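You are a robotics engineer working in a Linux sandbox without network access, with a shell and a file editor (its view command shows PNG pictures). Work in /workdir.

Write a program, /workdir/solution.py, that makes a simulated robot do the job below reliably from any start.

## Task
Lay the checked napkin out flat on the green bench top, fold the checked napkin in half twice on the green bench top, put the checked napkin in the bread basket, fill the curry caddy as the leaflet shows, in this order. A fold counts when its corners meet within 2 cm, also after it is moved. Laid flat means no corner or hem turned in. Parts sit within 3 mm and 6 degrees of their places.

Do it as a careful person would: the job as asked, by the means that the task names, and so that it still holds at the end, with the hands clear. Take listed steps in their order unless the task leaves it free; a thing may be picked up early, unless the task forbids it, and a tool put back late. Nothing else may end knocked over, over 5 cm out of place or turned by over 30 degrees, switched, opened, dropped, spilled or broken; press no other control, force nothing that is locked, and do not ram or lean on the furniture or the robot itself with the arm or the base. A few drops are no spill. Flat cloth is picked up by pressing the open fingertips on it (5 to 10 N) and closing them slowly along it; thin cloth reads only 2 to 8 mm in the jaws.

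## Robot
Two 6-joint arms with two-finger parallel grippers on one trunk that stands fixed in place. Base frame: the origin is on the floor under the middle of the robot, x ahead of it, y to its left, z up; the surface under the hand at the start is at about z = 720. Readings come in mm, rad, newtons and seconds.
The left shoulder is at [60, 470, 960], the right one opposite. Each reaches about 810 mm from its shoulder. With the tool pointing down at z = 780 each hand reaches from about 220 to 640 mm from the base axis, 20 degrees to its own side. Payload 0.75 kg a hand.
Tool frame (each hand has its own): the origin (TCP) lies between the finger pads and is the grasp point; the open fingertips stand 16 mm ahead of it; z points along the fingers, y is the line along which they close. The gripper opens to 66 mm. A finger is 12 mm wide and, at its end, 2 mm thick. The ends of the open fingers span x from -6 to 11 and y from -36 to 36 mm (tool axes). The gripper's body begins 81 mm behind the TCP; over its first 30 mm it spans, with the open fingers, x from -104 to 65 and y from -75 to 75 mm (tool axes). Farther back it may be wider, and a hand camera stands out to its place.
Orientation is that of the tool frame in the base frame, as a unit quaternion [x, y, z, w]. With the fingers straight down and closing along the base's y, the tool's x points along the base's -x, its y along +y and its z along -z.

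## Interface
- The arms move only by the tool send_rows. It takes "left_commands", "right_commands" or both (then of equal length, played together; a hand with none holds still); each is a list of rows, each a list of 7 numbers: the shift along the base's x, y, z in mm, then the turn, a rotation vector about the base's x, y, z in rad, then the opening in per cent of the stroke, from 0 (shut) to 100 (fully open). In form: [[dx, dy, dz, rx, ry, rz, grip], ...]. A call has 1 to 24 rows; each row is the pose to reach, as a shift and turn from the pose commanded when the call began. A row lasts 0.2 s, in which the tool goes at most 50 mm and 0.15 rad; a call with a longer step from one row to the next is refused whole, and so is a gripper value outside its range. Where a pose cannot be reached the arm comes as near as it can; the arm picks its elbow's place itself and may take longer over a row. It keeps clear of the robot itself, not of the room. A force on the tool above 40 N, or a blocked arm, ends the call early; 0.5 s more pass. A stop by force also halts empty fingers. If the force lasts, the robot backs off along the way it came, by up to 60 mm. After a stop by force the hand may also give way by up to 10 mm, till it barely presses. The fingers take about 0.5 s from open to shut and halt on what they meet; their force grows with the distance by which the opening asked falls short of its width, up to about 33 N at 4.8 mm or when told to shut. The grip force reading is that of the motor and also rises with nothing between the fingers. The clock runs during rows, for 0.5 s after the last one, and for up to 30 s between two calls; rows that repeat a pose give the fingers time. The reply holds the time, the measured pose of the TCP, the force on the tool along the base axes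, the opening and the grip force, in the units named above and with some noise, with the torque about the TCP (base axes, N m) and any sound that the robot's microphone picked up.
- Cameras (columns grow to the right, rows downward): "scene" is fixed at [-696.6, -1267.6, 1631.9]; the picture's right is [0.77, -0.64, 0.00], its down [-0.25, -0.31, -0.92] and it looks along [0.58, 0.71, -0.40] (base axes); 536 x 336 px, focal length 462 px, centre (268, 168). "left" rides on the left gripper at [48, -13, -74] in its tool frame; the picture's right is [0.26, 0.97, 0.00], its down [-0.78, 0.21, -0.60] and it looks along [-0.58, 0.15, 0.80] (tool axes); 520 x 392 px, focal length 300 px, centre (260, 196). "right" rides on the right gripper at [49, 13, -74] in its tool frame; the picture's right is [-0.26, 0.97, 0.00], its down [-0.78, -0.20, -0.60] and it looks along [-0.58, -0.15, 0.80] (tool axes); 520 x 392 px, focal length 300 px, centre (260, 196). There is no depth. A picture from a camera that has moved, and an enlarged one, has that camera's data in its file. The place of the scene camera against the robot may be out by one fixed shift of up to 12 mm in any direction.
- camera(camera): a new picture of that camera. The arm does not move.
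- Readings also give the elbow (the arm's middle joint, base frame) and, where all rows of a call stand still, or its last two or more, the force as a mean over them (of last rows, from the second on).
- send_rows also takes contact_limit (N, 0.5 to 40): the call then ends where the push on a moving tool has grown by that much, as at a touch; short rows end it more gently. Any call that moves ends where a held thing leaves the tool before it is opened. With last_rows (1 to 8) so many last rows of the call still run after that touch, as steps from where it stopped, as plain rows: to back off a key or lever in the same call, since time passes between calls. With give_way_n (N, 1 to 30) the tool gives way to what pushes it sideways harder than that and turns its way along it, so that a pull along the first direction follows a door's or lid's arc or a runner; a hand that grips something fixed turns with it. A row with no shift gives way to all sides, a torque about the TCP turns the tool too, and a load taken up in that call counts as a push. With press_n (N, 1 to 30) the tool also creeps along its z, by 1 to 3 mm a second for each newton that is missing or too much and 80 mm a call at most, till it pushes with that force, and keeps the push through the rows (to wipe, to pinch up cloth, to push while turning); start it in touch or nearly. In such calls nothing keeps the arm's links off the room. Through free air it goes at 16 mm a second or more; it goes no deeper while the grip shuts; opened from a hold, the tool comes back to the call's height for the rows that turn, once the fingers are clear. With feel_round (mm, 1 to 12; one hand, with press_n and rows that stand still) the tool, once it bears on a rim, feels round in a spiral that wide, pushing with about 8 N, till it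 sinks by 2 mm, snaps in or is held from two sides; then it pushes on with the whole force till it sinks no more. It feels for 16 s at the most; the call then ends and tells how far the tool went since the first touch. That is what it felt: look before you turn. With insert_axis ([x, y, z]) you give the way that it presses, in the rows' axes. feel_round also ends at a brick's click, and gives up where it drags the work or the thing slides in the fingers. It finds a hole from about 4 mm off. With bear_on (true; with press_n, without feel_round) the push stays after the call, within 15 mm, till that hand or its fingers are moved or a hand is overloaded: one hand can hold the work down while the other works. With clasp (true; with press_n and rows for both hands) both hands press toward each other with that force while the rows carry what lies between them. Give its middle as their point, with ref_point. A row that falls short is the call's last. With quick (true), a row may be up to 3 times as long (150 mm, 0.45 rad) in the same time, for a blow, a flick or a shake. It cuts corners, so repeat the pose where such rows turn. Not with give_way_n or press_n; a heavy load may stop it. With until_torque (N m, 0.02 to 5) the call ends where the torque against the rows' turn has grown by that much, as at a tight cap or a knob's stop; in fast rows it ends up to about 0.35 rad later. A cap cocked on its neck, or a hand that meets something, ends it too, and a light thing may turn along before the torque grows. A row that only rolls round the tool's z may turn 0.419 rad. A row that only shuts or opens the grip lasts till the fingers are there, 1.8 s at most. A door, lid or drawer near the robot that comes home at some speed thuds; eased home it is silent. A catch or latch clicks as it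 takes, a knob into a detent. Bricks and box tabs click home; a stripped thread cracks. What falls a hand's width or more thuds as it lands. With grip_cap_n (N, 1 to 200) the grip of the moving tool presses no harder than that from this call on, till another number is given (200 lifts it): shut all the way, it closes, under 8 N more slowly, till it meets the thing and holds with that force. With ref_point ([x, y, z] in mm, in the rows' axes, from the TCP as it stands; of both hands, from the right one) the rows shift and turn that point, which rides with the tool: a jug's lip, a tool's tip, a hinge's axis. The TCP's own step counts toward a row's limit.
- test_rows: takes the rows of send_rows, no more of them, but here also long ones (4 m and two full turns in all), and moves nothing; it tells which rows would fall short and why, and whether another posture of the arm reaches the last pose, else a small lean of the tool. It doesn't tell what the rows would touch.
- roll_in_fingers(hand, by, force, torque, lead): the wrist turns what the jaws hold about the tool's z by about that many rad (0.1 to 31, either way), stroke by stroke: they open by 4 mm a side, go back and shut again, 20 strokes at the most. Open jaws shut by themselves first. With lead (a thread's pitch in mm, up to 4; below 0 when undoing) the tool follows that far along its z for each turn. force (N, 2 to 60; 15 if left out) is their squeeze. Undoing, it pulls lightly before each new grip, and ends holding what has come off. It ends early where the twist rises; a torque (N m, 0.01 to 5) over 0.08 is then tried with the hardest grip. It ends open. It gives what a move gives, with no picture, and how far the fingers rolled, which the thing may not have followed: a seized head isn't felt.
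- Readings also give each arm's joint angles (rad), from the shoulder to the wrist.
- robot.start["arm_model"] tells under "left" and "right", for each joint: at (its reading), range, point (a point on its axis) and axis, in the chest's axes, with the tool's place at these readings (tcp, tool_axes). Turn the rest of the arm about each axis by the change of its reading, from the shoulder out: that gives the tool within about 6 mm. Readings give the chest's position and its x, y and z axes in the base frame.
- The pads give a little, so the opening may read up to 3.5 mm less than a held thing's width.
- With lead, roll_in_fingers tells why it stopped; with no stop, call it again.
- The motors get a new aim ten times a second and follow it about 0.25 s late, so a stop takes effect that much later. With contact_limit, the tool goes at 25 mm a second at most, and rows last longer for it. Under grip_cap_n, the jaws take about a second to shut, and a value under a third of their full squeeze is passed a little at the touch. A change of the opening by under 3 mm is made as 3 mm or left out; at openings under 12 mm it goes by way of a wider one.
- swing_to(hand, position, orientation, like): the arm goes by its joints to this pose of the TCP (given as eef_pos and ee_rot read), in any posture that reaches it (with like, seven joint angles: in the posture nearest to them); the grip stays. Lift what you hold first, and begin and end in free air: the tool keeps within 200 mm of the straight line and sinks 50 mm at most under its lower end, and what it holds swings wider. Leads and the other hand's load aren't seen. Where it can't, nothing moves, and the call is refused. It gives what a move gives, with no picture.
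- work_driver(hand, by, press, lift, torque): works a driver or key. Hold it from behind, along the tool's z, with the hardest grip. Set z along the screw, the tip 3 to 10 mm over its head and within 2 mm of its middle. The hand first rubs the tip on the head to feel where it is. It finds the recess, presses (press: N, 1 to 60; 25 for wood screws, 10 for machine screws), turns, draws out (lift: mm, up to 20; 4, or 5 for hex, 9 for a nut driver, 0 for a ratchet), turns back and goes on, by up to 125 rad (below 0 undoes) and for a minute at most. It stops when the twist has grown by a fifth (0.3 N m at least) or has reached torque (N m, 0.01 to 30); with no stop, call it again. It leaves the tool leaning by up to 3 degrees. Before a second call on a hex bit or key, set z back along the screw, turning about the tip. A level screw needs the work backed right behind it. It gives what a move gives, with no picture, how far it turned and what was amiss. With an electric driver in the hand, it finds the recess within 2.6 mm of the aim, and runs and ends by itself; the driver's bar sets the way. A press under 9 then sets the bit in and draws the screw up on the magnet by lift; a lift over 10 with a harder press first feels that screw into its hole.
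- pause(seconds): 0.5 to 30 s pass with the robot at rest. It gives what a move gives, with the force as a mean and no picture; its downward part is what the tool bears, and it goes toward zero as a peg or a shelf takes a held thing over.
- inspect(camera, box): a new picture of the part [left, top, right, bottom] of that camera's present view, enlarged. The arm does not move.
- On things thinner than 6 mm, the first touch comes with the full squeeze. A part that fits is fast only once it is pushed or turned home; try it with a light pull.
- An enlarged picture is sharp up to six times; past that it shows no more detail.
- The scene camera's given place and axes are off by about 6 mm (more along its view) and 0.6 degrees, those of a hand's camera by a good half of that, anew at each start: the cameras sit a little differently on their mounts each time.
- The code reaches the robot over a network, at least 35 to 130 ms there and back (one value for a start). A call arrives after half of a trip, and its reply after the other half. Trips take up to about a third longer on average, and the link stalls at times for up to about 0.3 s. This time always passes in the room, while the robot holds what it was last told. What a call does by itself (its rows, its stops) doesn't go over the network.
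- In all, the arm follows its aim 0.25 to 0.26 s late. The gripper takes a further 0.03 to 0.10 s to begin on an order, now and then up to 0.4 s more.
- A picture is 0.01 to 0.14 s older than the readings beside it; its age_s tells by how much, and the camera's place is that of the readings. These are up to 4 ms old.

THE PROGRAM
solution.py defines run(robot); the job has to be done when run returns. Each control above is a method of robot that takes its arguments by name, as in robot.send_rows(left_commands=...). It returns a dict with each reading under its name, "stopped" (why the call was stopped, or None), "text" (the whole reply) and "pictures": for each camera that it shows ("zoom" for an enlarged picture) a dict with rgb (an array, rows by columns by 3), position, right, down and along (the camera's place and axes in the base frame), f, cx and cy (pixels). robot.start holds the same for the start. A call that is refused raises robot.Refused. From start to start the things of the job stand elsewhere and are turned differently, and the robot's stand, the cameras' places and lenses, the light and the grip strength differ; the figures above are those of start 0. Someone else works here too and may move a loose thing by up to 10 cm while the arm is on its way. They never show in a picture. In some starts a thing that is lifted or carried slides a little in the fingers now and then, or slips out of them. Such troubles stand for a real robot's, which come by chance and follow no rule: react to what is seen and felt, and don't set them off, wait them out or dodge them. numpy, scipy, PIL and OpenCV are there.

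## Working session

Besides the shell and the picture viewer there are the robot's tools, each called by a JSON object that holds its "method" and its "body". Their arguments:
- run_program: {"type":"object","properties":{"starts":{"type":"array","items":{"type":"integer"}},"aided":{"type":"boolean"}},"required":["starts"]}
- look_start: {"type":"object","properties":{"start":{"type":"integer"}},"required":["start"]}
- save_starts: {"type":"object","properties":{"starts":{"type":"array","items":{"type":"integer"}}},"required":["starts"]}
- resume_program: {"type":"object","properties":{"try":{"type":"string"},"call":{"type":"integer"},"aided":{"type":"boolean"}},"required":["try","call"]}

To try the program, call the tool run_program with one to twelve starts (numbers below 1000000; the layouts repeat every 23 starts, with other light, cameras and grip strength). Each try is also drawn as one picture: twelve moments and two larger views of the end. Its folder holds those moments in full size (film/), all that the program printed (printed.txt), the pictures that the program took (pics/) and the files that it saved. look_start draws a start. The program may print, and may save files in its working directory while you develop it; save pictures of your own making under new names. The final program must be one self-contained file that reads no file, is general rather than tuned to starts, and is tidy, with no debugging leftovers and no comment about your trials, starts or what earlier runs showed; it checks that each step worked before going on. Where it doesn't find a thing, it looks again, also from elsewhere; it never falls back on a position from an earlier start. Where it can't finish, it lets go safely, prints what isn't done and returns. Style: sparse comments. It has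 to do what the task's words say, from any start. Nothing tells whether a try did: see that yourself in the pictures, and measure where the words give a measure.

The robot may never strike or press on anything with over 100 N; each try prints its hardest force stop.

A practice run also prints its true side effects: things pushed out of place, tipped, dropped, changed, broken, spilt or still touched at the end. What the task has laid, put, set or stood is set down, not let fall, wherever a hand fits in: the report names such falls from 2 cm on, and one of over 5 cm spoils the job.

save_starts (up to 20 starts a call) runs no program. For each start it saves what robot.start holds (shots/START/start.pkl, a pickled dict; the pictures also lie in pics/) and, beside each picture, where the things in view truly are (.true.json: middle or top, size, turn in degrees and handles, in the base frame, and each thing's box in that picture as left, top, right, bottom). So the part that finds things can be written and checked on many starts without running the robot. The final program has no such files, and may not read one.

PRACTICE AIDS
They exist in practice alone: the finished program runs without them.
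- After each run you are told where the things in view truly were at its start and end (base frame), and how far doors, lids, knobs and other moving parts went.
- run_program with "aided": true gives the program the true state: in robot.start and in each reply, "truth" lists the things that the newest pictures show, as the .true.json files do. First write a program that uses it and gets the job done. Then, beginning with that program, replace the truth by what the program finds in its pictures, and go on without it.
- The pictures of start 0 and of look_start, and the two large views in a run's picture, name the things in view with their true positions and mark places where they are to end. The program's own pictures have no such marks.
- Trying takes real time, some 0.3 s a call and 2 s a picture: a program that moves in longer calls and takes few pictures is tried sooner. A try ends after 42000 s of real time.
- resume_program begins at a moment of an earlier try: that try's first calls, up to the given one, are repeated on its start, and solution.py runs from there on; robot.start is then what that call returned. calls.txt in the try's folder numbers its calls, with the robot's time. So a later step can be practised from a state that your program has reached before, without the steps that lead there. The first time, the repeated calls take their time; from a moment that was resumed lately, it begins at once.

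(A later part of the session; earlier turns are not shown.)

```bash
cd /workdir && ls && wc -l src/*.py && cat src/h_napkin.py
```

```text
__pycache__
build.sh
cal006.pkl
exp
pics
runs
shots
solution.py
src
src_024
start0
tools
view
  132 src/a_geom.py
  370 src/b_view.py
  219 src/c_rig.py
  148 src/core0.py
  120 src/d_bench.py
  113 src/e_cloth.py
  221 src/f_parts.py
   79 src/g_basket.py
  330 src/h_napkin.py
   28 src/z_main.py
 1760 total


# ---------------------------------------------------------------- holding the napkin

# how much cloth stands in the jaws on each side of a pinch
RIDGE = 21.0
NARROW = 100.0
LEANS = sorted(np.arange(-0.3, 0.56, 0.05), key=abs)


class Slipped(Exception):
    pass


def side_by_side(middle, facing, gap):
    return {h: (middle - SIDE[h] * perp(heading(facing)) * gap / 2, facing) for h in HANDS}


def handy(h, tip, r, spare=0.0):
    """Whether a pose is in reach without turning the wrist over, with the hand's body off the bench."""
    return (can_reach(h, tip, r, spare) and abs(joints_at(h, tip, r)[3]) < 1.6
            and hand_balls(h, tip, r)[:9, 2].min() > BENCH + 42)


class Hold:
    """One hand or both, set to pinch at their spots (xy, facing) and from then on moved as one.

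    The jaws close along `facing`. Tilt swings the tips that way, lean swings them toward the other hand,
    and a hand that is `turned` has its camera on the inner side."""

    def __init__(self, rig, spots, turned=()):
        self.rig, self.spots, self.turned = rig, spots, turned
        self.hands = list(spots)
        self.floor = {h: 0.0 for h in spots}
        self.leans = self.leans_for(spots)
        first, last = spots[self.hands[0]], spots[self.hands[-1]]
        self.middle, self.gap = (first[0] + last[0]) / 2, norm(first[0] - last[0])
        self.facing = angle(-perp(first[0] - last[0])) if self.gap else first[1]

    def pose(self, h, xy, facing, height, lean, tilt=0.0):
        inward = SIDE[h] * math.pi / 2
        r = rz(facing) @ ry(-tilt) @ tool(inward + math.pi * (h in self.turned), lean, inward)
        return above(xy, height + self.floor[h] + 7 * abs(math.sin(lean))), r

    def leans_for(self, spots):
        """The least leans at which the hands reach these spots and stay clear of each other."""
        def fits(h, lean):
            return all(handy(h, *self.pose(h, *spots[h], z, lean), 0.05) for z in (0, 70))

        leans = {h: next((a for a in LEANS if fits(h, a)), None) for h in spots}
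        if None in leans.values():
            return None
        while len(spots) == 2 and hands_apart(*[self.pose(h, *spots[h], 0, leans[h]) for h in HANDS]) < 20:
            free = [h for h in HANDS if leans[h] < 0.53 - 0.1 * (h in self.turned) and fits(h, leans[h] + 0.05)]
            if not free:
                return None
            leans[min(free, key=leans.get)] += 0.05
        return leans

    def poses(self, middle, height, facing=0.0, tilt=0.0):
        """The hands' poses at a stop, tilted or leant otherwise where they would not reach it."""
        changes = sorted(itertools.product(np.arange(-0.8, 0.81, 0.05), np.arange(0, 0.6, 0.1)),
                         key=lambda c: abs(c[0] - tilt) + 2 * c[1])
        spots, out = side_by_side(middle, facing, self.gap), {}
        for h, lean in self.leans.items():
            poses = (self.pose(h, *spots[h], height, lean + more, a) for a, more in [(tilt, 0)] + changes)
            out[h] = next((p for p in poses if handy(h, *p, 0.03)), self.pose(h, *spots[h], height, lean))
        return out

    def check(self):
        if min(self.rig.opening(h) for h in self.hands) < 0.7:
            raise Slipped

    def carry(self, *stops, **options):
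        """Goes through stops of (middle, height, facing, tilt)."""
        poses = [self.poses(*stop) for stop in stops]
        arrived = self.rig.move({h: [p[h] for p in poses] for h in self.hands}, **options)
        self.check()
        return arrived

    def span(self):
        return norm(self.rig.pose("left")[0] - self.rig.pose("right")[0])

    def stretch(self, stop, most):
        """Draws the hands apart till the cloth between them is taut."""
        self.gap += 8
        self.carry(stop)
        if self.span() > self.gap - 6 and self.gap < most:
            self.gap = most
            self.carry(stop, step=5, contact_limit=5)
        self.gap = self.span() - 4

    def approach(self, cloth=None):
        """Brings the open fingertips down to their spots; on a flat cloth they aim by its checks."""
        rig, spots = self.rig, dict(self.spots)

        def at(h, height, apart=0.0):
            xy, facing = spots[h]
            return (*self.pose(h, xy + unit(xy - self.middle) * apart, facing, height, self.leans[h]), PINCH)

        ready = {h: at(h, 110, 45) if can_reach(h, *at(h, 110, 45)[:2]) else at(h, 90) for h in spots}
        if not rig.swing(ready):
            rig.home()
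            rig.swing(ready)
        rig.move({h: [at(h, 60), at(h, 35)] for h in spots})
        if cloth:
            spots = {h: (xy + cloth.weave_shift(rig.look(h), xy, facing), facing) for h, (xy, facing) in spots.items()}
            rig.move({h: [at(h, 26)] for h in spots})
        rig.move({h: [at(h, z) for z in (17, 8, 4)] for h in spots})

    def pinch(self, cloth=None, press=12, toward=0, rows=4):
        """Presses the fingertips on the cloth, closes them slowly and lifts it a little.

        With toward = 1 or -1 the finger on that side stays where it is and the other one comes to it."""
        rig = self.rig
        self.approach(cloth)
        rig.press(self.hands, press)
        closing = {h: [[*(heading(facing) * toward * (PINCH - w) / 2), 0, 0, 0, 0, w * 100 / STROKE]
                       for w in (*np.linspace(PINCH, 14, rows + 1)[1:], 0)] for h, (_, facing) in self.spots.items()}
        if not rig.send(closing, press_n=press, grip_cap_n=200, **DOWN):
            rig.set_grip({h: 0 for h in self.hands}, press_n=press, **DOWN)
        for h in self.hands:
            self.floor[h] = np.clip(rig.pose(h)[0][2] - self.pose(h, *self.spots[h], 1, self.leans[h])[0][2], -7, 7)
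        self.middle = self.middle + heading(self.facing) * toward * PINCH / 2
        rig.lift(self.hands, 42)
        self.check()

    def lay_edge(self, end, facing, way, floor=0.0, draw=15.0, tilt=0.45, back=8.0):
        """Sets down the edge that the hands draw along `way`, and opens them on it, which lays the ridge out.

        They go back a little as they sink, so that the rim below the jaws is not turned under."""
        rig, ahead = self.rig, way * heading(facing)
        self.carry(*[(end + ahead * d, floor + z, facing, way * tilt * share) for d, z, share in
                     ((-26, 34, 1), (-22, 25, 1), (-22 - back / 2, 15, 1), (-22 - back, 6, 1), (-12, 5, 0.5), (0, 4, 0))], step=14)
        rig.press(self.hands, 6)
        steps = [(w / 2 + draw * t, w) for w, t in ((14, 0), (26, 0.1), (38, 0.2), (48, 0.4), (48, 0.7), (48, 1))]
        rig.send({h: [[*(ahead * d), 0, 0, 0, 0, w * 100 / STROKE] for d, w in steps] for h in self.hands}, press_n=6, **DOWN)
        rig.lift(self.hands, 95)

    def lay_fold(self, end, facing):
        """Lays down the halves that hang from the jaws, drawing their fold toward the robot, and lets go."""
        rig, ahead = self.rig, heading(facing)
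        self.carry((end + ahead * 152, 162, facing, 0.1), step=26)
        self.carry(*[(end + ahead * d, z, facing, tilt) for d, z, tilt in
                     ((146, 146, 0.15), (115, 120, 0.2), (70, 78, 0.3), (22, 32, 0.35), (0, 12, 0.4))], step=20)
        rig.set_grip({h: 22 for h in self.hands})
        away = self.poses(end - ahead * 12, 38, facing, 0.3), self.poses(end, 105, facing)
        rig.move({h: [p[h] for p in away] for h in self.hands}, step=22)


# ---------------------------------------------------------------- the napkin's part of the job

class Napkin:
    def __init__(self, rig, bench, parts, basket):
        self.rig, self.bench, self.parts, self.basket = rig, bench, parts, basket
        self.work = bench.work
        self.chance = np.random.default_rng(0)
        self.laid_toward = 0

    def look(self, xy=None):
        """Sees the napkin from above, from more than one place if a finger hides part of it."""
        rig, bench = self.rig, self.bench
        xy = self.work if xy is None else xy
        rig.rise(HANDS, 100)
        rig.part()
        views, cloth = [], None
        for shift in ((0, 0), (0, 200), (0, -150), (-120, 0)):
            aim = xy + shift if cloth is None or not cloth.found else cloth.middle + 0.6 * (cloth.hidden - cloth.middle)
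            goals = {"left": viewpoint("left", aim, 560, (1.6, 1.3), 0.85), "right": HOME["right"]}
            if not rig.swing(goals):
                rig.swing(goals, quick=False)
            whole = rig.look("left")
            bench.note(whole)
            views += [rig.look("left", [70, 65, 410, 321]), whole]
            cloth = Cloth(views, bench)
            if cloth.found and cloth.hidden is None:
                break
        if not cloth.found:
            raise Failed("the napkin was not found")
        bench.cloth = cloth
        return cloth

    def drop(self):
        """Lowers whatever cloth the hands still hold and lets it go."""
        rig = self.rig
        holding = [h for h in HANDS if rig.grip[h] < 10 and rig.opening(h) > 0.7]
        if holding:
            poses = {h: rig.pose(h) for h in HANDS}
            rig.move({h: [(above(p, 12 if h in holding else max(p[2] - BENCH - 400, 60)), r)]
                      for h, (p, r) in poses.items() if rig.grip[h] < 10}, step=30)
        rig.set_grip({h: max(rig.grip[h], 45) for h in HANDS})

    # ------------------------------------------------------------ making room

    def in_the_way(self, cloth):
        parts = self.bench.parts
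        return [k for k in LOOSE if k in parts and (self.bench.to_work(parts[k]) < 65 or cloth.distance(parts[k]) < 45)]

    def pull(self, cloth, goal):
        """Draws the napkin along the bench by its middle."""
        xy = GRID.reshape(-1, 2)[np.argmax(np.minimum(cloth.depth, 50) - 0.1 * np.linalg.norm(GRID - goal, axis=2))]
        goal = xy + goal - cloth.middle
        h = "left" if xy[1] + goal[1] > 0 else "right"
        hold = Hold(self.rig, {h: (xy, bearing(h, xy) - SIDE[h] * math.pi / 2)})
        if not hold.leans:
            raise Failed("the napkin is out of reach")
        try:
            hold.pinch()
            hold.carry((goal, 35, hold.facing), step=25)
        except Slipped:
            pass
        self.drop()

    def make_room(self, cloth):
        """Clears the work place of pots and lids, first drawing the napkin off any that it touches or hides."""
        parts = self.bench.parts
        for turn in range(5):
            missing = [k for k in LOOSE if k not in parts]
            touching = [parts[k] for k in LOOSE if k in parts and cloth.distance(parts[k]) < 33]
            if (missing or touching) and turn < 2:
                away = unit(cloth.middle - np.mean(touching, 0)) if touching else vec(0.4, -0.9)
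                self.pull(cloth, np.clip(cloth.middle + 90 * away, self.work - 60, self.work + 60))
            elif self.in_the_way(cloth):
                self.rig.home(["right"])
                for key in self.in_the_way(cloth):
                    self.parts.move_aside(key)
            else:
                break
            cloth = self.look()
        return cloth

    # ------------------------------------------------------------ laying it flat

    def has_headroom(self, hold):
        return all(self.bench.headroom(h, *hold.pose(h, *spot, 0, hold.leans[h])) > 8 for h, spot in hold.spots.items())

    def hem_hold(self, cloth, whim):
        """A hold to lift the napkin by, far apart on one hem with little cloth outside it, and that hem's side."""
        edge, inward, flat, hem = cloth.holds()
        spot = edge + HEM_INSET * inward
        i, j = [k.ravel() for k in np.indices((len(edge),) * 2)]
        line = spot[i] - spot[j]
        gap = np.linalg.norm(line, axis=1)
        keep = (gap > 115) & (gap < 330) & (line[:, 1] > -0.4 * gap)
        i, j, gap, ahead = i[keep], j[keep], gap[keep], line[keep, ::-1] * vec(1, -1) / gap[keep, None]
        square = [(inward[k] * ahead).sum(1) for k in (i, j)]
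        keep = (square[0] * square[1] > 0) & (np.minimum(abs(square[0]), abs(square[1])) > 0.45)
        i, j, gap, ahead, out = i[keep], j[keep], gap[keep], ahead[keep], -np.sign(square[0][keep])
        points = cloth.points[::1 + len(cloth.points) // 250]
        outside = ((points @ ahead.T - (spot[i] * ahead).sum(1)) * out > HEM_INSET + 6).mean(0)
        worth = (0.3 + hem + 0.2 * flat) * np.exp(whim * np.cos(np.arctan2(*inward.T) + self.chance.uniform(0, 7)))
        score = gap ** 1.5 * np.sqrt(worth[i] * worth[j] * abs(square[0] * square[1])[keep]) * (1 - 3 * outside)
        score *= 1 - 0.35 * (ahead[:, 0] * out * self.laid_toward > 0.7)
        failed = set()
        for k in np.argsort(-score):
            spots = {h: (spot[n], angle(-inward[n] * out[k])) for h, n in zip(HANDS, (i[k], j[k]))}
            tried = [("left", i[k], out[k]), ("right", j[k], out[k]), (i[k] // 3, j[k] // 3)]
            if score[k] < 0 or len(failed) > 400:
                break
            if failed.intersection(tried):
                continue
            alone = [t for t in tried[:2] if not Hold(self.rig, {t[0]: spots[t[0]]}).leans]
            hold = None if alone else Hold(self.rig, spots)
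            if hold and hold.leans and self.has_headroom(hold):
                return hold, out[k]
            failed.update(alone or tried[2:])
        return None

    def spread(self, hold, way):
        """Lifts the napkin by a hem, lets it hang taut and lays it down ahead (way 1) or toward the robot."""
        hold.pinch()
        hang = vec(350, self.work[1])
        hold.carry(*[(hold.middle + (hang - hold.middle) * t, z, hold.facing * (1 - t))
                     for t, z in ((0.12, 85), (0.35, 150), (0.7, 240), (0.9, 300), (1, 330))], step=36)
        hold.stretch((hang, 330), 330)
        ahead = vec(way, 0)
        end = vec(max(self.work[0], 412) if way > 0 else self.work[0], self.work[1]) + ahead * 88
        hold.leans = hold.leans_for(side_by_side(end + ahead * 42 if way > 0 else hang, 0.0, hold.gap)) or hold.leans
        first = end - ahead * (min(265.0, end[0] - 222) if way > 0 else 265.0)
        hold.carry((first, 305), step=32)
        hold.carry((first + ahead * 14, 268), (first + ahead * 60, 222, 0, 0.1 * way), (end - ahead * 75, 70, 0, 0.35 * way), step=26)
        hold.lay_edge(end, 0.0, way)
        self.laid_toward = way

    def unfold(self, cloth, turn):
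        if self.in_the_way(cloth):
            cloth = self.make_room(cloth)
        plan = self.hem_hold(cloth, min(0.08 * turn, 0.5))
        if plan:
            self.spread(*plan)
        else:
            self.pull(cloth, self.work)

    # ------------------------------------------------------------ folding

    def fold(self, hold, place):
        """Lifts a pinched middle line, so that the halves hang together, and lays them down turned."""
        end, turn = place[:2] - 58 * heading(place[2]), place[2]
        hold.carry((hold.middle, 110, hold.facing), (hold.middle, 175, hold.facing), step=24)
        hold.carry(*[(hold.middle + (end + 152 * heading(turn) - hold.middle) * t, 175, hold.facing + (turn - hold.facing) * t)
                     for t in (0.25, 0.5, 0.75)], step=24, turn=0.09)
        hold.lay_fold(end, turn)

    def first_fold(self, cloth):
        hold = Hold(self.rig, side_by_side(cloth.corners().mean(0), wrap(cloth.turn(), math.pi / 2), 240))
        hold.pinch(cloth)
        self.fold(hold, HALF_PLACE)

    def second_fold(self, cloth):
        facing = wrap(cloth.turn(), math.pi)
        hold = Hold(self.rig, side_by_side(cloth.corners().mean(0), facing, NARROW), ["left"])
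        hold.pinch(cloth, press=14, rows=6)
        self.fold(hold, QUARTER_PLACE)

    def stow(self, cloth):
        """Takes the folded napkin near its second fold and lays it in the basket."""
        facing = wrap(cloth.turn(), math.pi / 2)
        ahead, middle = heading(facing), cloth.corners().mean(0)
        spot = middle + ahead * (((cloth.outline - middle) @ ahead).min() + HEM_INSET)
        hold = Hold(self.rig, side_by_side(spot, facing, NARROW), ["left"])
        hold.pinch(press=18, toward=1, rows=6)
        hold.carry((hold.middle + 25 * ahead, 85, facing), (hold.middle + 70 * ahead, 130, facing),
                   (hold.middle + 70 * ahead, 165, facing), step=22)
        centre, facing = self.bench.basket[:2], wrap(self.bench.basket[2], math.pi / 2)
        ahead = heading(facing)
        end, rim = centre - 20 * ahead, centre + (BASKET_WALL - 4) * ahead
        # the loose end is drawn in over the far rim, so that it cannot fold under
        hold.carry((rim + 40 * ahead, 160, facing), step=24)
        hold.carry(*[(rim - d * ahead, z, facing, tilt) for d, z, tilt in ((-40, 120, 0), (0, 92, 0), (50, 68, -0.15))], step=16)
        hold.lay_edge(end, facing, -1, floor=6, draw=4, tilt=0.3)
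```

```bash
cd /workdir && cat src/a_geom.py src/c_rig.py src/z_main.py
```

```text
"""Lays out and folds the napkin, puts it in the basket, then fills the curry caddy."""
import itertools
import math

import cv2
import numpy as np
from scipy import ndimage
from scipy.optimize import least_squares
from scipy.spatial.transform import Rotation

HANDS = ("left", "right")
SIDE = {"left": -1.0, "right": 1.0}
BENCH = 720.0
TIP = 16.0
UP = np.array([0.0, 0.0, 1.0])


class Failed(Exception):
    pass


# ---------------------------------------------------------------- geometry

def vec(*a):
    return np.array(a, float)


def norm(v):
    return float(np.linalg.norm(v))


def unit(v):
    return np.asarray(v, float) / (norm(v) + 1e-12)


def heading(a):
    return vec(math.cos(a), math.sin(a))


def angle(v):
    return math.atan2(v[1], v[0])


def wrap(a, period=2 * math.pi):
    return (a + period / 2) % period - period / 2


def perp(v):
    return vec(-v[1], v[0])


def above(xy, height=0.0):
    return vec(xy[0], xy[1], BENCH + height)


def rot(v):
    return cv2.Rodrigues(np.asarray(v, float))[0]


def rotvec(m):
    return Rotation.from_matrix(m).as_rotvec()


def rz(a):
    c, s = math.cos(a), math.sin(a)
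    return np.array([[c, -s, 0], [s, c, 0], [0, 0, 1.0]])


def ry(a):
    c, s = math.cos(a), math.sin(a)
    return np.array([[c, 0, s], [0, 1.0, 0], [-s, 0, c]])


def tool(yaw, lean=0.0, toward=None):
    """Fingers down, closing across `yaw`, their tips swung by `lean` toward `toward`."""
    toward = yaw if toward is None else toward
    return rz(toward) @ ry(-lean) @ rz(yaw - toward) @ ry(math.pi)


# ---------------------------------------------------------------- arm model

LOW = vec(-3.054, -1.815, 0.035, -3.054, -1.833, -3.054)
HIGH = vec(3.054, 1.222, 3.107, 3.054, 2.199, 3.054)
UPPER, BEND, FORE, HAND = 305.9, 0.1963, 300.0, 200.0


def shoulder(h):
    return vec(60, -470 * SIDE[h], 960)


def bearing(h, p):
    return angle(np.asarray(p)[:2] - shoulder(h)[:2])


def chain(h, q):
    """Elbow, wrist, TCP, forearm frame, wrist frame and tool frame at joint angles q."""
    s = SIDE[h]
    base = rz(s * q[0])
    fore = base @ ry(q[1] + q[2])
    rolled = fore @ rz(s * q[3])
    r = rolled @ ry(q[4]) @ rz(s * q[5])
    elbow = shoulder(h) + UPPER * (base @ ry(q[1] + BEND))[:, 2]
    wrist = elbow + FORE * fore[:, 2]
    return elbow, wrist, wrist + HAND * r[:, 2], fore, rolled, r


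def ik(h, p, r):
    s = SIDE[h]
    w = p - HAND * r[:, 2] - shoulder(h)
    c = (w @ w - UPPER ** 2 - FORE ** 2) / (2 * UPPER * FORE)
    e = math.acos(max(-1.0, min(1.0, c)))
    up = math.atan2(math.hypot(w[0], w[1]), w[2]) - math.atan2(FORE * math.sin(e), UPPER + FORE * math.cos(e))
    m = (rz(angle(w)) @ ry(up + e)).T @ r
    return vec(s * angle(w), up - BEND, e + BEND, s * math.atan2(m[1, 2], m[0, 2]),
               math.acos(max(-1.0, min(1.0, m[2, 2]))), s * math.atan2(m[2, 1], -m[2, 0]))


def reachable(h, p, r, spare=0.0):
    """Whether the pose is within the joints' ranges, with neither elbow nor wrist stretched straight."""
    q = ik(h, p, r)
    inside = (q > LOW + 0.08).all() and (q < HIGH - 0.08).all() and abs(q[5]) < 2.95 - 2 * spare
    return bool(inside and q[2] > 0.55 and q[4] > 0.3 + spare)


def weight_torques(h, q):
    elbow, wrist, _, fore, rolled, r = chain(h, q)
    s = shoulder(h)
    hand = wrist + 85 * r[:, 2]
    lever = [(0, UP), (0.8 * (elbow - s) / 2 + 0.7 * ((elbow + wrist) / 2 - s) + 0.9 * (hand - s), fore[:, 1]),
             (0.7 * (wrist - elbow) / 2 + 0.9 * (hand - elbow), fore[:, 1]),
             (0.9 * (hand - wrist), SIDE[h] * fore[:, 2]), (0.9 * (hand - wrist), rolled[:, 1])]
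    return vec(0, *[(a[0] * x[1] - a[1] * x[0]) * -0.00981 for a, x in lever[1:]], 0)


# ---------------------------------------------------------------- moving the hands

STROKE = 66.0
DOWN = {"insert_axis": [0, 0, -1]}
STAND_FRONT, STAND_TOP = 172.0, 885.0
HOME = {"left": (vec(340, 380, 900), tool(-0.4), STROKE), "right": (vec(340, -360, 900), tool(0.4), STROKE)}
# how far each joint trails its aim through friction
TRAIL = np.radians([0.33, 0.38, 0.25, 0.3, 0.2, 0.2])
STIFFNESS = vec(218, 218, 218, 115, 115, 115)


class Rig:
    """Moves the fingertips to true poses. A pose is (tip, rotation); openings are in mm."""

    def __init__(self, robot):
        self.robot = robot
        self.read = robot.start
        self.arms = {h: Arm(h) for h in HANDS}
        self.grip = {h: self.opening(h) for h in HANDS}
        self.way = {h: np.zeros(6) for h in HANDS}
        self.braced = {h: np.zeros(6) for h in HANDS}
        self.tint = {h: None for h in HANDS}

    def joints(self, h):
        r = Rotation.from_quat(self.read[h + "_ee_rot"]).as_matrix()
        return ik(h, np.asarray(self.read[h + "_eef_pos"], float), r)

    def pose(self, h):
        p, r = self.arms[h].true(self.joints(h))
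        return p + TIP * r[:, 2], r

    def opening(self, h):
        return self.read[h + "_opening"]

    def look(self, h, box=None):
        reply = self.robot.camera(camera=h) if box is None else self.robot.inspect(camera=h, box=box)
        view = View(self.arms[h], next(iter(reply["pictures"].values())), self.tint[h])
        if box is None:
            self.tint[h] = view.tint
        return view

    def send(self, rows, **options):
        self.read = self.robot.send_rows(**{h + "_commands": r for h, r in rows.items()}, **options)
        for h, r in rows.items():
            self.grip[h] = r[-1][6] * STROKE / 100
        return not self.read["stopped"] and "out of reach" not in self.read["text"]

    def set_grip(self, openings, rows=1, **options):
        """Opens or shuts the hands in place, evenly over so many rows."""
        return self.send({h: [[0.0] * 6 + [float(g)] for g in np.linspace(self.grip[h], to, rows + 1)[1:] * 100 / STROKE]
                          for h, to in openings.items()}, **options)

    def follow(self, paths, **options):
        """Plays a list of (tip, rotation, opening) for each hand, one a row."""
        pace = 3.0 if options.get("quick") else 1.0
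        while any(paths.values()):
            # a call's rows are turns from its first pose, so they must stay under half a turn
            count = min(next((i for i, p in enumerate(path[:24]) if norm(rotvec(p[1] @ path[0][1].T)) > 2.4), 24)
                        for path in paths.values())
            rows = {}
            for h, path in paths.items():
                q = self.joints(h)
                start = chain(h, q + TRAIL * self.way[h])
                rows[h] = []
                last = np.zeros(6)
                for tip, r, opening in path[:count]:
                    to = self.arms[h].reading_for(tip, r)
                    self.way[h] = np.clip(self.way[h] + (to - q) / 0.001, -1, 1)
                    q = to
                    aim = chain(h, q + TRAIL * self.way[h])
                    step = np.r_[aim[2] - start[2], rotvec(aim[5] @ start[5].T)] - last
                    last = last + step / max(1.0, norm(step[:3]) / 49.5 / pace, norm(step[3:]) / 0.148 / pace)
                    rows[h].append([*map(float, last), float(np.clip(opening * 100 / STROKE, 0, 100))])
            if not self.send(rows, **options):
                return False
            paths = {h: path[count:] for h, path in paths.items()}
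        return True

    def swing(self, goals, quick=True):
        """Takes the hands through free air by their joints, easing in and out."""
        ends = {h: (joints_at(h, *self.pose(h)), joints_at(h, *g[:2])) for h, g in goals.items()}
        share = np.linspace(0, 1, 9)
        speed = 0.0
        for h, (a, b) in ends.items():
            poses = [chain(h, a + (b - a) * t) for t in share]
            speed = max(speed, *[8 * max(norm(p[2] - q[2]) / 44, norm(rotvec(p[5] @ q[5].T)) / 0.13)
                                 for p, q in zip(poses, poses[1:])])
        steps = np.r_[0.5, np.ones(int(speed / (2.4 if quick else 1.0))), 0.5, 0.15]
        share = np.cumsum(steps) / steps.sum()
        paths = {h: [(*pose_at(h, a + (b - a) * t), (*goals[h], self.grip[h])[2]) for t in share]
                 for h, (a, b) in ends.items()}
        return self.follow(paths, quick=True)

    def move(self, goals, step=44.0, turn=0.13, **options):
        """Takes each hand through its list of poses; a third item is the opening to reach."""
        paths = {h: [] for h in goals}
        at = {h: (*self.pose(h), self.grip[h]) for h in goals}
        for leg in zip(*goals.values()):
            to = {h: (*g, at[h][2])[:3] for h, g in zip(goals, leg)}
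            spin = {h: rotvec(to[h][1] @ at[h][1].T) for h in goals}
            count = math.ceil(max(max((norm(to[h][0] - at[h][0] - TIP * (to[h][1] - at[h][1])[:, 2])) / step,
                                      norm(spin[h]) / turn, 0.1) for h in goals))
            for h in goals:
                (p0, r0, g0), (p1, _, g1) = at[h], to[h]
                paths[h] += [(p0 + (p1 - p0) * t, rot(spin[h] * t) @ r0, g0 + (g1 - g0) * t)
                             for t in np.arange(1, count + 1) / count]
            at = to
        return self.follow(paths, **options)

    def go(self, h, *poses, **options):
        return self.move({h: poses}, **options)

    def settle(self, h, tip, r, within):
        """Goes to a pose and corrects what the soft joints leave over."""
        for _ in range(3):
            if not self.go(h, (tip, r)):
                return False
            if norm(self.pose(h)[0] - tip) < within:
                break
        return True

    def glide(self, h, tip, r, heights):
        """Comes down to a pose at a slant, in ever shorter steps, so that no joint has to turn back."""
        slant = rz(bearing(h, tip)) @ vec(-0.35, 0.3, 1)
        for height in heights:
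            self.go(h, (tip + height * slant, r))

    def touch(self, hands, force, rows=6):
        """Lowers the fingertips till they press with that force."""
        self.set_grip({h: self.grip[h] for h in hands}, rows, press_n=force, **DOWN)

    def press(self, hands, force):
        """Presses straight down on both fingertips; the aim is turned against the way the soft joints give."""
        rows = {}
        for h in hands:
            q = self.joints(h)
            now = chain(h, q)
            lever = vec(*[chain(h, q + step)[2][2] - now[2][2] for step in np.eye(6) * 0.001])
            aim = chain(h, q - force * lever / STIFFNESS)
            self.braced[h] = brace = np.r_[aim[2] - now[2], rotvec(aim[5] @ now[5].T)]
            rows[h] = [[*(brace * t * vec(1, 1, 0, 1, 1, 1)), self.grip[h] * 100 / STROKE] for t in (0, 0.15, 0.4, 0.6, 0.8, 1)]
        self.send(rows, press_n=force, **DOWN)

    def lift(self, hands, height):
        """Ends a press and goes straight up."""
        before = {h: self.joints(h) for h in hands}
        self.send({h: [[*(vec(0, 0, height * up, 0, 0, 0) - self.braced[h] * t), self.grip[h] * 100 / STROKE]
                       for t, up in ((0.6, 0), (1, 0.2), (1, 0.6), (1, 1))] for h in hands})
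        for h in hands:
            self.way[h] = np.clip((self.joints(h) - before[h]) / 0.001, -1, 1)

    def home(self, hands=HANDS):
        self.rise(HANDS, 125)
        self.part()
        away = {h: HOME[h] for h in hands if norm(self.pose(h)[0] - HOME[h][0]) > 30}
        if away:
            self.swing(away)

    def part(self):
        """Takes the hands away from each other, so that they can swing freely."""
        poses = {h: self.pose(h) for h in HANDS}
        if hands_apart(*poses.values()) < 60:
            self.move({h: [(p + 70 * unit(shoulder(h) - p), r)] for h, (p, r) in poses.items()})

    def rise(self, hands, height):
        poses = {h: self.pose(h) for h in hands}
        low = {h: [(above(p, height), r)] for h, (p, r) in poses.items() if p[2] < BENCH + height - 25}
        if low:
            self.move(low)


# balls that cover a hand: place from the fingertips in tool axes, and radius
BALLS = np.array([[x, y, -120, 30] for x in (-76, -20, 37) for y in (-47, 0, 47)]
                 + [[3, y, z, 22] for y in (-18, 18) for z in (-30, -70)] + [[0, 0, -170, 55], [0, 0, -220, 55]], float)


def joints_at(h, tip, r):
    return ik(h, tip - TIP * r[:, 2], r)


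def pose_at(h, q):
    c = chain(h, q)
    return c[2] + TIP * c[5][:, 2], c[5]


def hand_balls(h, tip, r):
    elbow, wrist = chain(h, joints_at(h, tip, r))[:2]
    forearm = [[*(wrist + (elbow - wrist) * t), 45] for t in (0.25, 0.5, 0.75, 1)]
    return np.vstack([np.c_[tip + BALLS[:, :3] @ r.T, BALLS[:, 3]], forearm])


def hands_apart(left, right):
    a, b = hand_balls("left", *left[:2]), hand_balls("right", *right[:2])
    return float((np.linalg.norm(a[:, None, :3] - b[:, :3], axis=2) - a[:, 3:] - b[:, 3]).min())


def can_reach(h, tip, r, spare=0.0):
    """Whether the joints allow the pose and the hand stays off the robot's own stand."""
    balls = tip + BALLS[:, :3] @ r.T
    off_stand = np.maximum(balls[:, 0] - STAND_FRONT, balls[:, 2] - STAND_TOP) > BALLS[:, 3]
    return bool(off_stand.all()) and reachable(h, tip - TIP * r[:, 2], r, spare)


def viewpoint(h, xy, height, yaws=None, elbow=0.0):
    """A pose from which the camera sees xy between the fingers, as nearly from above as it can."""
    shift, turn = nominal_mount(h)
    ray = turn @ unit(vec(0.07 * SIDE[h], 0, 1))
    toward = bearing(h, xy)
    for back in np.arange(0, 1.3, 0.08):
        eye = above(xy - heading(toward) * back * height, height)
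        for yaw in toward - SIDE[h] * vec(0.6, 1.2, 1.8) if yaws is None else yaws:
            axis = np.cross(tool(yaw) @ ray, unit(above(xy) - eye))
            r = rot(unit(axis) * math.asin(norm(axis))) @ tool(yaw)
            tip = eye - r @ shift + TIP * r[:, 2]
            if can_reach(h, tip, r) and joints_at(h, tip, r)[2] > elbow:
                return tip, r, STROKE
    raise Failed("a place on the bench is out of the cameras' reach")


# ---------------------------------------------------------------- the job

# fingertips and attitude of each hand for the first look round
SURVEY = ((((300, 450, 1085), 0, -0.35), ((300, -220, 1085), 0.5, -0.15)),
          (((400, 480, 1005), 0.9, -0.3), ((335, 25, 1065), 1.2, 0.45)),
          (((300, 330, 1045), -0.5, -0.25), ((280, -40, 965), 0.6, 0.1)),
          (((280, 440, 1135), -0.2, -0.2), ((276, -138, 1195), 1.73, 0.2, 0.06)),
          (((275, 190, 1190), -0.09, 0.31, -1.93), ((350, -300, 1085), 0.9, -0.3)),
          (((388, 75, 1230), 1.24, 0.92, -1.62), ((330, -330, 985), 0.2, -0.3)))


def survey(rig):
    """Looks over the bench with both hands and fits the arms to the pictures."""
    views = [rig.look(h) for h in HANDS]
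    for shift in ((0, 0, 0), (30, 50, -40), (20, -50, -60)):
        for stop in SURVEY:
            rig.swing({h: (vec(*s[0]) + shift, tool(*s[1:]), STROKE) for h, s in zip(HANDS, stop)})
            views += [rig.look(h) for h in HANDS]
        parts, basket = calibrate(rig.arms, views)
        if basket is not None and all(("ring", c) in parts for c in COLOURS):
            return Bench(views, parts, basket)
    raise Failed("the basket or the caddy was not found")


def run(robot):
    rig = Rig(robot)
```

```bash
cd /workdir && cat exp/t4.py exp/t7.py exp/trace.py build.sh
```

```text
_le=Hold.lay_edge
def le(self,end,facing,way,**k):
    if not k:
        k=[dict(tilt=0,back=15),dict(tilt=.45,back=6),dict(tilt=.45,back=15)][(START+G['turn'])%3]; print('     VARIANT',k,'way',way)
    _le(self,end,facing,way,**k)
Hold.lay_edge=le
_press=Rig.press
def press(self,hands,force):
    if force==6: snap('low',hands)
    _press(self,hands,force)
Rig.press=press
_carry=Hold.carry
def carry(self,*stops,**k):
    fold='fold' in ''.join(STACK)
    if fold and len(stops)==2 and stops[1][1]==175:
        _carry(self,(self.middle,70,self.facing),step=24); show('mid'); snap('mid'); napkin_truth('mid')
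        r=_carry(self,*stops,**k); show('hang1'); scene('hang1'); return r
    if 'stow' in STACK and len(stops)==3 and stops[1][1]==92:
        scene('overrim',vec(420,-110,780),150); r=_carry(self,*stops,**k); scene('inrim',vec(420,-110,780),150); return r
    return _carry(self,*stops,**k)
Hold.carry=carry
def body(rig):
    G['bench']=bench=survey(rig); print('survey t=%.0f'%G['spy'].t,len(bench.parts),bench.front,bench.work,bench.basket); save_state()
    parts=Parts(rig,bench); basket=Basket(rig,bench); nap=Napkin(rig,bench,parts,basket)
    G['limit']=470
    cloth=nap.look(); basket.make_room(nap.work,cloth); cloth=nap.make_room(cloth); save_state()
    for turn in range(12):
        if true_open()>.965 or G['spy'].t>(300 if true_open()>.93 else 390): break
        G['turn']=turn
        try: nap.unfold(cloth,turn)
        except Slipped: nap.drop()
        cloth=nap.look()
    if true_open()<.93: return
    if nap.in_the_way(cloth): cloth=nap.make_room(cloth)
    for f in (nap.first_fold,nap.second_fold):
        print('BASE',G['spy'].n); f(cloth); cloth=nap.look()
    if not cloth.area<.32: return
    start=basket.find(); basket.slide(vec(370,-125,start[2]-wrap(start[2],math.pi/2)+.25),cloth); print('BASE3',G['spy'].n); save_state()
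    nap.stow(cloth); rig.home(); basket.find(); napkin_truth('end')
def watch(tag,n):
    spy=G['spy']; spy.tag=tag; t0=spy.t
    for i in range(n):
        spy.inspect(camera='scene',box=G['box']); C=true3()-vec(0,0,720); low=C[np.argsort(C[:,2])[:2]]; low=low[np.argsort(-low[:,1])]
        print(tag,'%.2f'%(spy.t-t0),low.astype(int).tolist(),np.array(spy.last['left_eef_pos']) if 'left_eef_pos' in spy.last else '')
    spy.tag=''
def rows(hold,stops):
    P=[hold.poses(*s) for s in stops]; return hold.rig.follow({h:[(*p[h],0) for p in P] for h in HANDS},quick=True)
def body(rig):
    bench=load_state(rig,'/workdir/runs/019_start8/state.pkl')
    parts=Parts(rig,bench); basket=Basket(rig,bench); nap=Napkin(rig,bench,parts,basket)
    G['scene']=p=G['spy'].camera(camera='scene')['pictures']['scene']
    X=vec(450,30,880)-p['position']; z=X@p['along']; u=p['cx']+p['f']*(X@p['right'])/z; v=p['cy']+p['f']*(X@p['down'])/z; k=p['f']*280/z
    G['box']=[int(x) for x in (max(0,u-k*1.33),max(0,v-k),min(536,u+k*1.33),min(336,v+k))]
    hold=Hold(rig,side_by_side(vec(301,35),0,270)); hold.pinch(); Y=30
    hang=vec(350,Y)
    hold.carry(*[(hold.middle + (hang - hold.middle) * t, z, 0) for t, z in ((0.12, 85), (0.35, 150), (0.7, 240), (0.9, 300), (1, 330))], step=36)
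    hold.stretch((hang,330),330)
    rows(hold,[(vec(x,Y),330) for x in (450,550)]); show('a'); watch('fwd',12)
    rows(hold,[(vec(x,Y),330) for x in (450,350)]); show('b'); watch('back',8)
    rows(hold,[(vec(x,Y),z,0,t) for x,z,t in ((450,335,0),(560,335,0),(540,260,0),(490,150,-.1),(450,90,-.25))]); show('c'); watch('laid',2); snap('laid')
    end=vec(322,Y)
    hold.carry(*[(end+vec(d,0),z,0,-t) for d,z,t in ((100,62,.5),(55,30,.6),(25,13,.55),(0,4,0))],step=18); snap('low'); napkin_truth('low'); show('low')
    rig.press(HANDS,6); ahead=vec(-1,0)
    steps = [(w / 2 + 15 * t, w) for w, t in ((14, 0), (26, 0.1), (38, 0.2), (48, 0.4), (48, 0.7), (48, 1))]
    rig.send({h: [[*(ahead * d), 0, 0, 0, 0, w * 100 / STROKE] for d, w in steps] for h in HANDS}, press_n=6, **DOWN)
    rig.lift(HANDS, 95); nap.look()

import sys, os, pickle, time
START = int(os.getcwd().split('start')[-1].split('_')[0]) if 'start' in os.getcwd() else -1
class Tee:
    def __init__(s): s.f=open('log.txt','w')
    def write(s,x): s.f.write(x); s.f.flush()
    def flush(s): pass
np.set_printoptions(precision=1,suppress=True,linewidth=250)
STACK=[]
class Spy:
    def __init__(s,robot): s.r=robot; s.start=robot.start; s.Refused=robot.Refused; s.log=[]; s.n=0; s.tag=''; s.truth=robot.start.get('truth'); s.t=robot.start.get('time_s',0); s.T={}; s.fmax=0; s.times=[]; s.t0=time.time()
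    def __getattr__(s,name):
        def call(**k):
            if s.t>G.get('limit',1e9): G['limit']=1e9; raise TimeUp
            t0=time.time(); r=getattr(s.r,name)(**k); s.n+=1; s.last=r
            s.times.append((s.n,name,'.'.join(STACK[-2:]),r.get('time_s',s.t)-s.t,time.time()-t0)); s.t=r.get('time_s',s.t)
            if r.get('truth'): s.truth=r['truth']; s.T.update({t['name']:t for t in s.truth})
            for p in (r.get('pictures') or {}).values():
                p=dict(p); rgb=p.pop('rgb'); p['jpg']=cv2.imencode('.png',np.asarray(rgb,np.uint8))[1]
                p.update(cam=k.get('camera'),truth=r.get('truth'),tag=s.tag or '.'.join(STACK[-2:]),n=s.n,t=s.t); s.log.append(p)
            if name=='send_rows':
                extra=[l[:260] for l in r['text'].split('\n') if l and not l.startswith(('time_s','left_','right_','chest','left joints','right joints','stops so far','head pan'))]
                if extra: print('   ! call',s.n,'t=%.1f'%s.t,'.'.join(STACK[-2:]),extra)
            return r
        return call
G={}
def brief(x):
    if isinstance(x,Cloth): return 'Cloth(%.2f)'%x.area
    if isinstance(x,dict): return '{'+' '.join(f'{brief(k)}:{brief(v)}' for k,v in x.items())+'}'
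    if isinstance(x,(tuple,list)): return '('+' '.join(map(brief,x))+')'
    if isinstance(x,(float,np.floating)): return '%.2f'%x
    if isinstance(x,np.ndarray): return str(x) if x.size<5 else 'M'
    return str(x) if isinstance(x,(str,int,bool,np.bool_,type(None))) else '_'
def traced(cls,name,after=None,quiet=False):
    f=getattr(cls,name)
    def w(self,*a,**k):
        spy=G['spy']; STACK.append(name); n0=spy.n; r='EXC'
        try: r=f(self,*a,**k); return r
        finally:
            if not quiet: print(' '*len(STACK)+f'{name} #{n0}-{spy.n} t={spy.t:.0f}',brief(a)[:150],'->',brief(r)[:200])
            if after: after(self,a,r)
            STACK.pop()
    setattr(cls,name,w)
def napkin_truth(tag=''):
    for t in G['spy'].truth or []:
        if 'own_corners' in t:
            C=np.array(t['own_corners'],float); d=lambda i,j:int(norm(C[i]-C[j]))
            print('NAP',tag,'#%d'%G['spy'].n,(C-vec(0,0,720)).astype(int).tolist(),t['lies_open'],'top',t['top_z']-720,'sides',[d(i,i-3) for i in range(4)],'diag',d(0,2),d(1,3))
def scene(tag,c=None,r=260):
    spy=G['spy']; old,spy.tag=spy.tag,tag
    if 'scene' not in G: G['scene']=spy.start.get('pictures',{}).get('scene') or spy.camera(camera='scene')['pictures']['scene']
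    p=G['scene']; X=(vec(400,30,860) if c is None else c)-p['position']; z=X@p['along']; u=p['cx']+p['f']*(X@p['right'])/z; v=p['cy']+p['f']*(X@p['down'])/z; k=p['f']*r/z
    spy.inspect(camera='scene',box=[int(x) for x in (max(0,u-k*1.33),max(0,v-k),min(536,u+k*1.33),min(336,v+k))]); spy.tag=old; napkin_truth(tag)
def snap(tag,hands=HANDS):
    spy=G['spy']; old,spy.tag=spy.tag,tag
    for h in hands: spy.camera(camera=h)
    spy.tag=old
def show(tag,hands=HANDS):
    g=G['rig']; print('   ',tag,*[f"{h[0]} {g.pose(h)[0]-vec(0,0,720)} F{np.array(g.read.get(h+'_mean force',g.read[h+'_force']))} o{g.opening(h)}" for h in hands])
def part_truth(key):
    for n,t in G['spy'].T.items():
        w=n.split()
        if (w[-1],w[0])==tuple(key): return np.r_[t['centre'][:2],t['centre'][2]-720]
def save_state():
    g=G['rig']; pickle.dump(dict(x={h:g.arms[h].x for h in HANDS},bench=dict(G['bench'].__dict__,cloth=None) if 'bench' in G else None,extra=G.get('extra')),open('state.pkl','wb'))
def load_state(rig,path):
    S=pickle.load(open(path,'rb')); b=Bench.__new__(Bench); b.__dict__=S['bench']
    for h in HANDS: rig.arms[h].x=S['x'][h]
    G['bench']=b; G['extra']=S.get('extra'); return b
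def run(robot):
    sys.stdout=Tee(); G['spy']=Spy(robot); G['rig']=rig=Rig(G['spy'])
    try: body(rig)
    except Exception:
        import traceback; traceback.print_exc(file=sys.stdout); print('EXCEPTION',file=sys.stderr)
    save_state(); pickle.dump(G['spy'].log,open('log.pkl','wb')); pickle.dump(G['spy'].times,open('times.pkl','wb')); print('END t=%.0f real %.0f'%(G['spy'].t,time.time()-G['spy'].t0))
traced(Parts,'spot',lambda s,a,r:None if r is None or isinstance(r,str) or part_truth(a[0]) is None else print('      vs truth',r-vec(0,0,720)-part_truth(a[0])))
for n in ('search','pick','move_aside','seat','aim','sits','park','find_caddy','set_down'): traced(Parts,n)
for n in ('find','slide'): traced(Basket,n)
traced(Napkin,'look',lambda s,a,r:(napkin_truth('look'),None if isinstance(r,str) else print('     seen',r.corners().round().astype(int).tolist(),'box',np.linalg.norm(r.sides(),axis=1),'gaps',r.distance(r.box()))))
for n in ('pull','make_room','spread','first_fold','second_fold','stow','drop'): traced(Napkin,n)
traced(Hold,'pinch',lambda s,a,r:(print('     spots',brief(s.spots),'leans',brief(s.leans),'floor',brief(s.floor)),show('up',s.hands),snap('up',s.hands),napkin_truth('up')),quiet=True)
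traced(Hold,'stretch',lambda s,a,r:(print('     gap %.0f'%s.gap),scene('hang')),quiet=True)
traced(Rig,'press',lambda s,a,r:show('touch',a[0]),quiet=True)
class TimeUp(Exception): pass
def caddy_truth():
    for n,t in G['spy'].T.items():
        if n.endswith('caddy'): return {c:np.array(t['centre'][:2])+(k-1)*72*heading(math.radians(t['yaw'])) for k,c in enumerate(COLOURS)}
traced(Cloth,'weave_shift')
def true_corners():
    return np.array([t['own_corners'] for t in G['spy'].truth if 'own_corners' in t][0],float)[:,:2]
def true3():
    return np.array([t['own_corners'] for t in G['spy'].truth if 'own_corners' in t][0],float)
def true_open():
    return [t['lies_open'] for t in G['spy'].truth if 'own_corners' in t][0]
_lay=Hold.lay_fold
def lay(self,*a):
    scene('hang2'); _lay(self,*a)
Hold.lay_fold=lay
#!/bin/bash
# build.sh [exp file]: no argument = final program
cd /workdir
if [ -z "$1" ]; then cat src/[a-z]_*.py > solution.py; else cat src/[a-z]_*.py exp/trace.py exp/$1.py > solution.py; fi
python3 -m py_compile solution.py && wc -l solution.py
```

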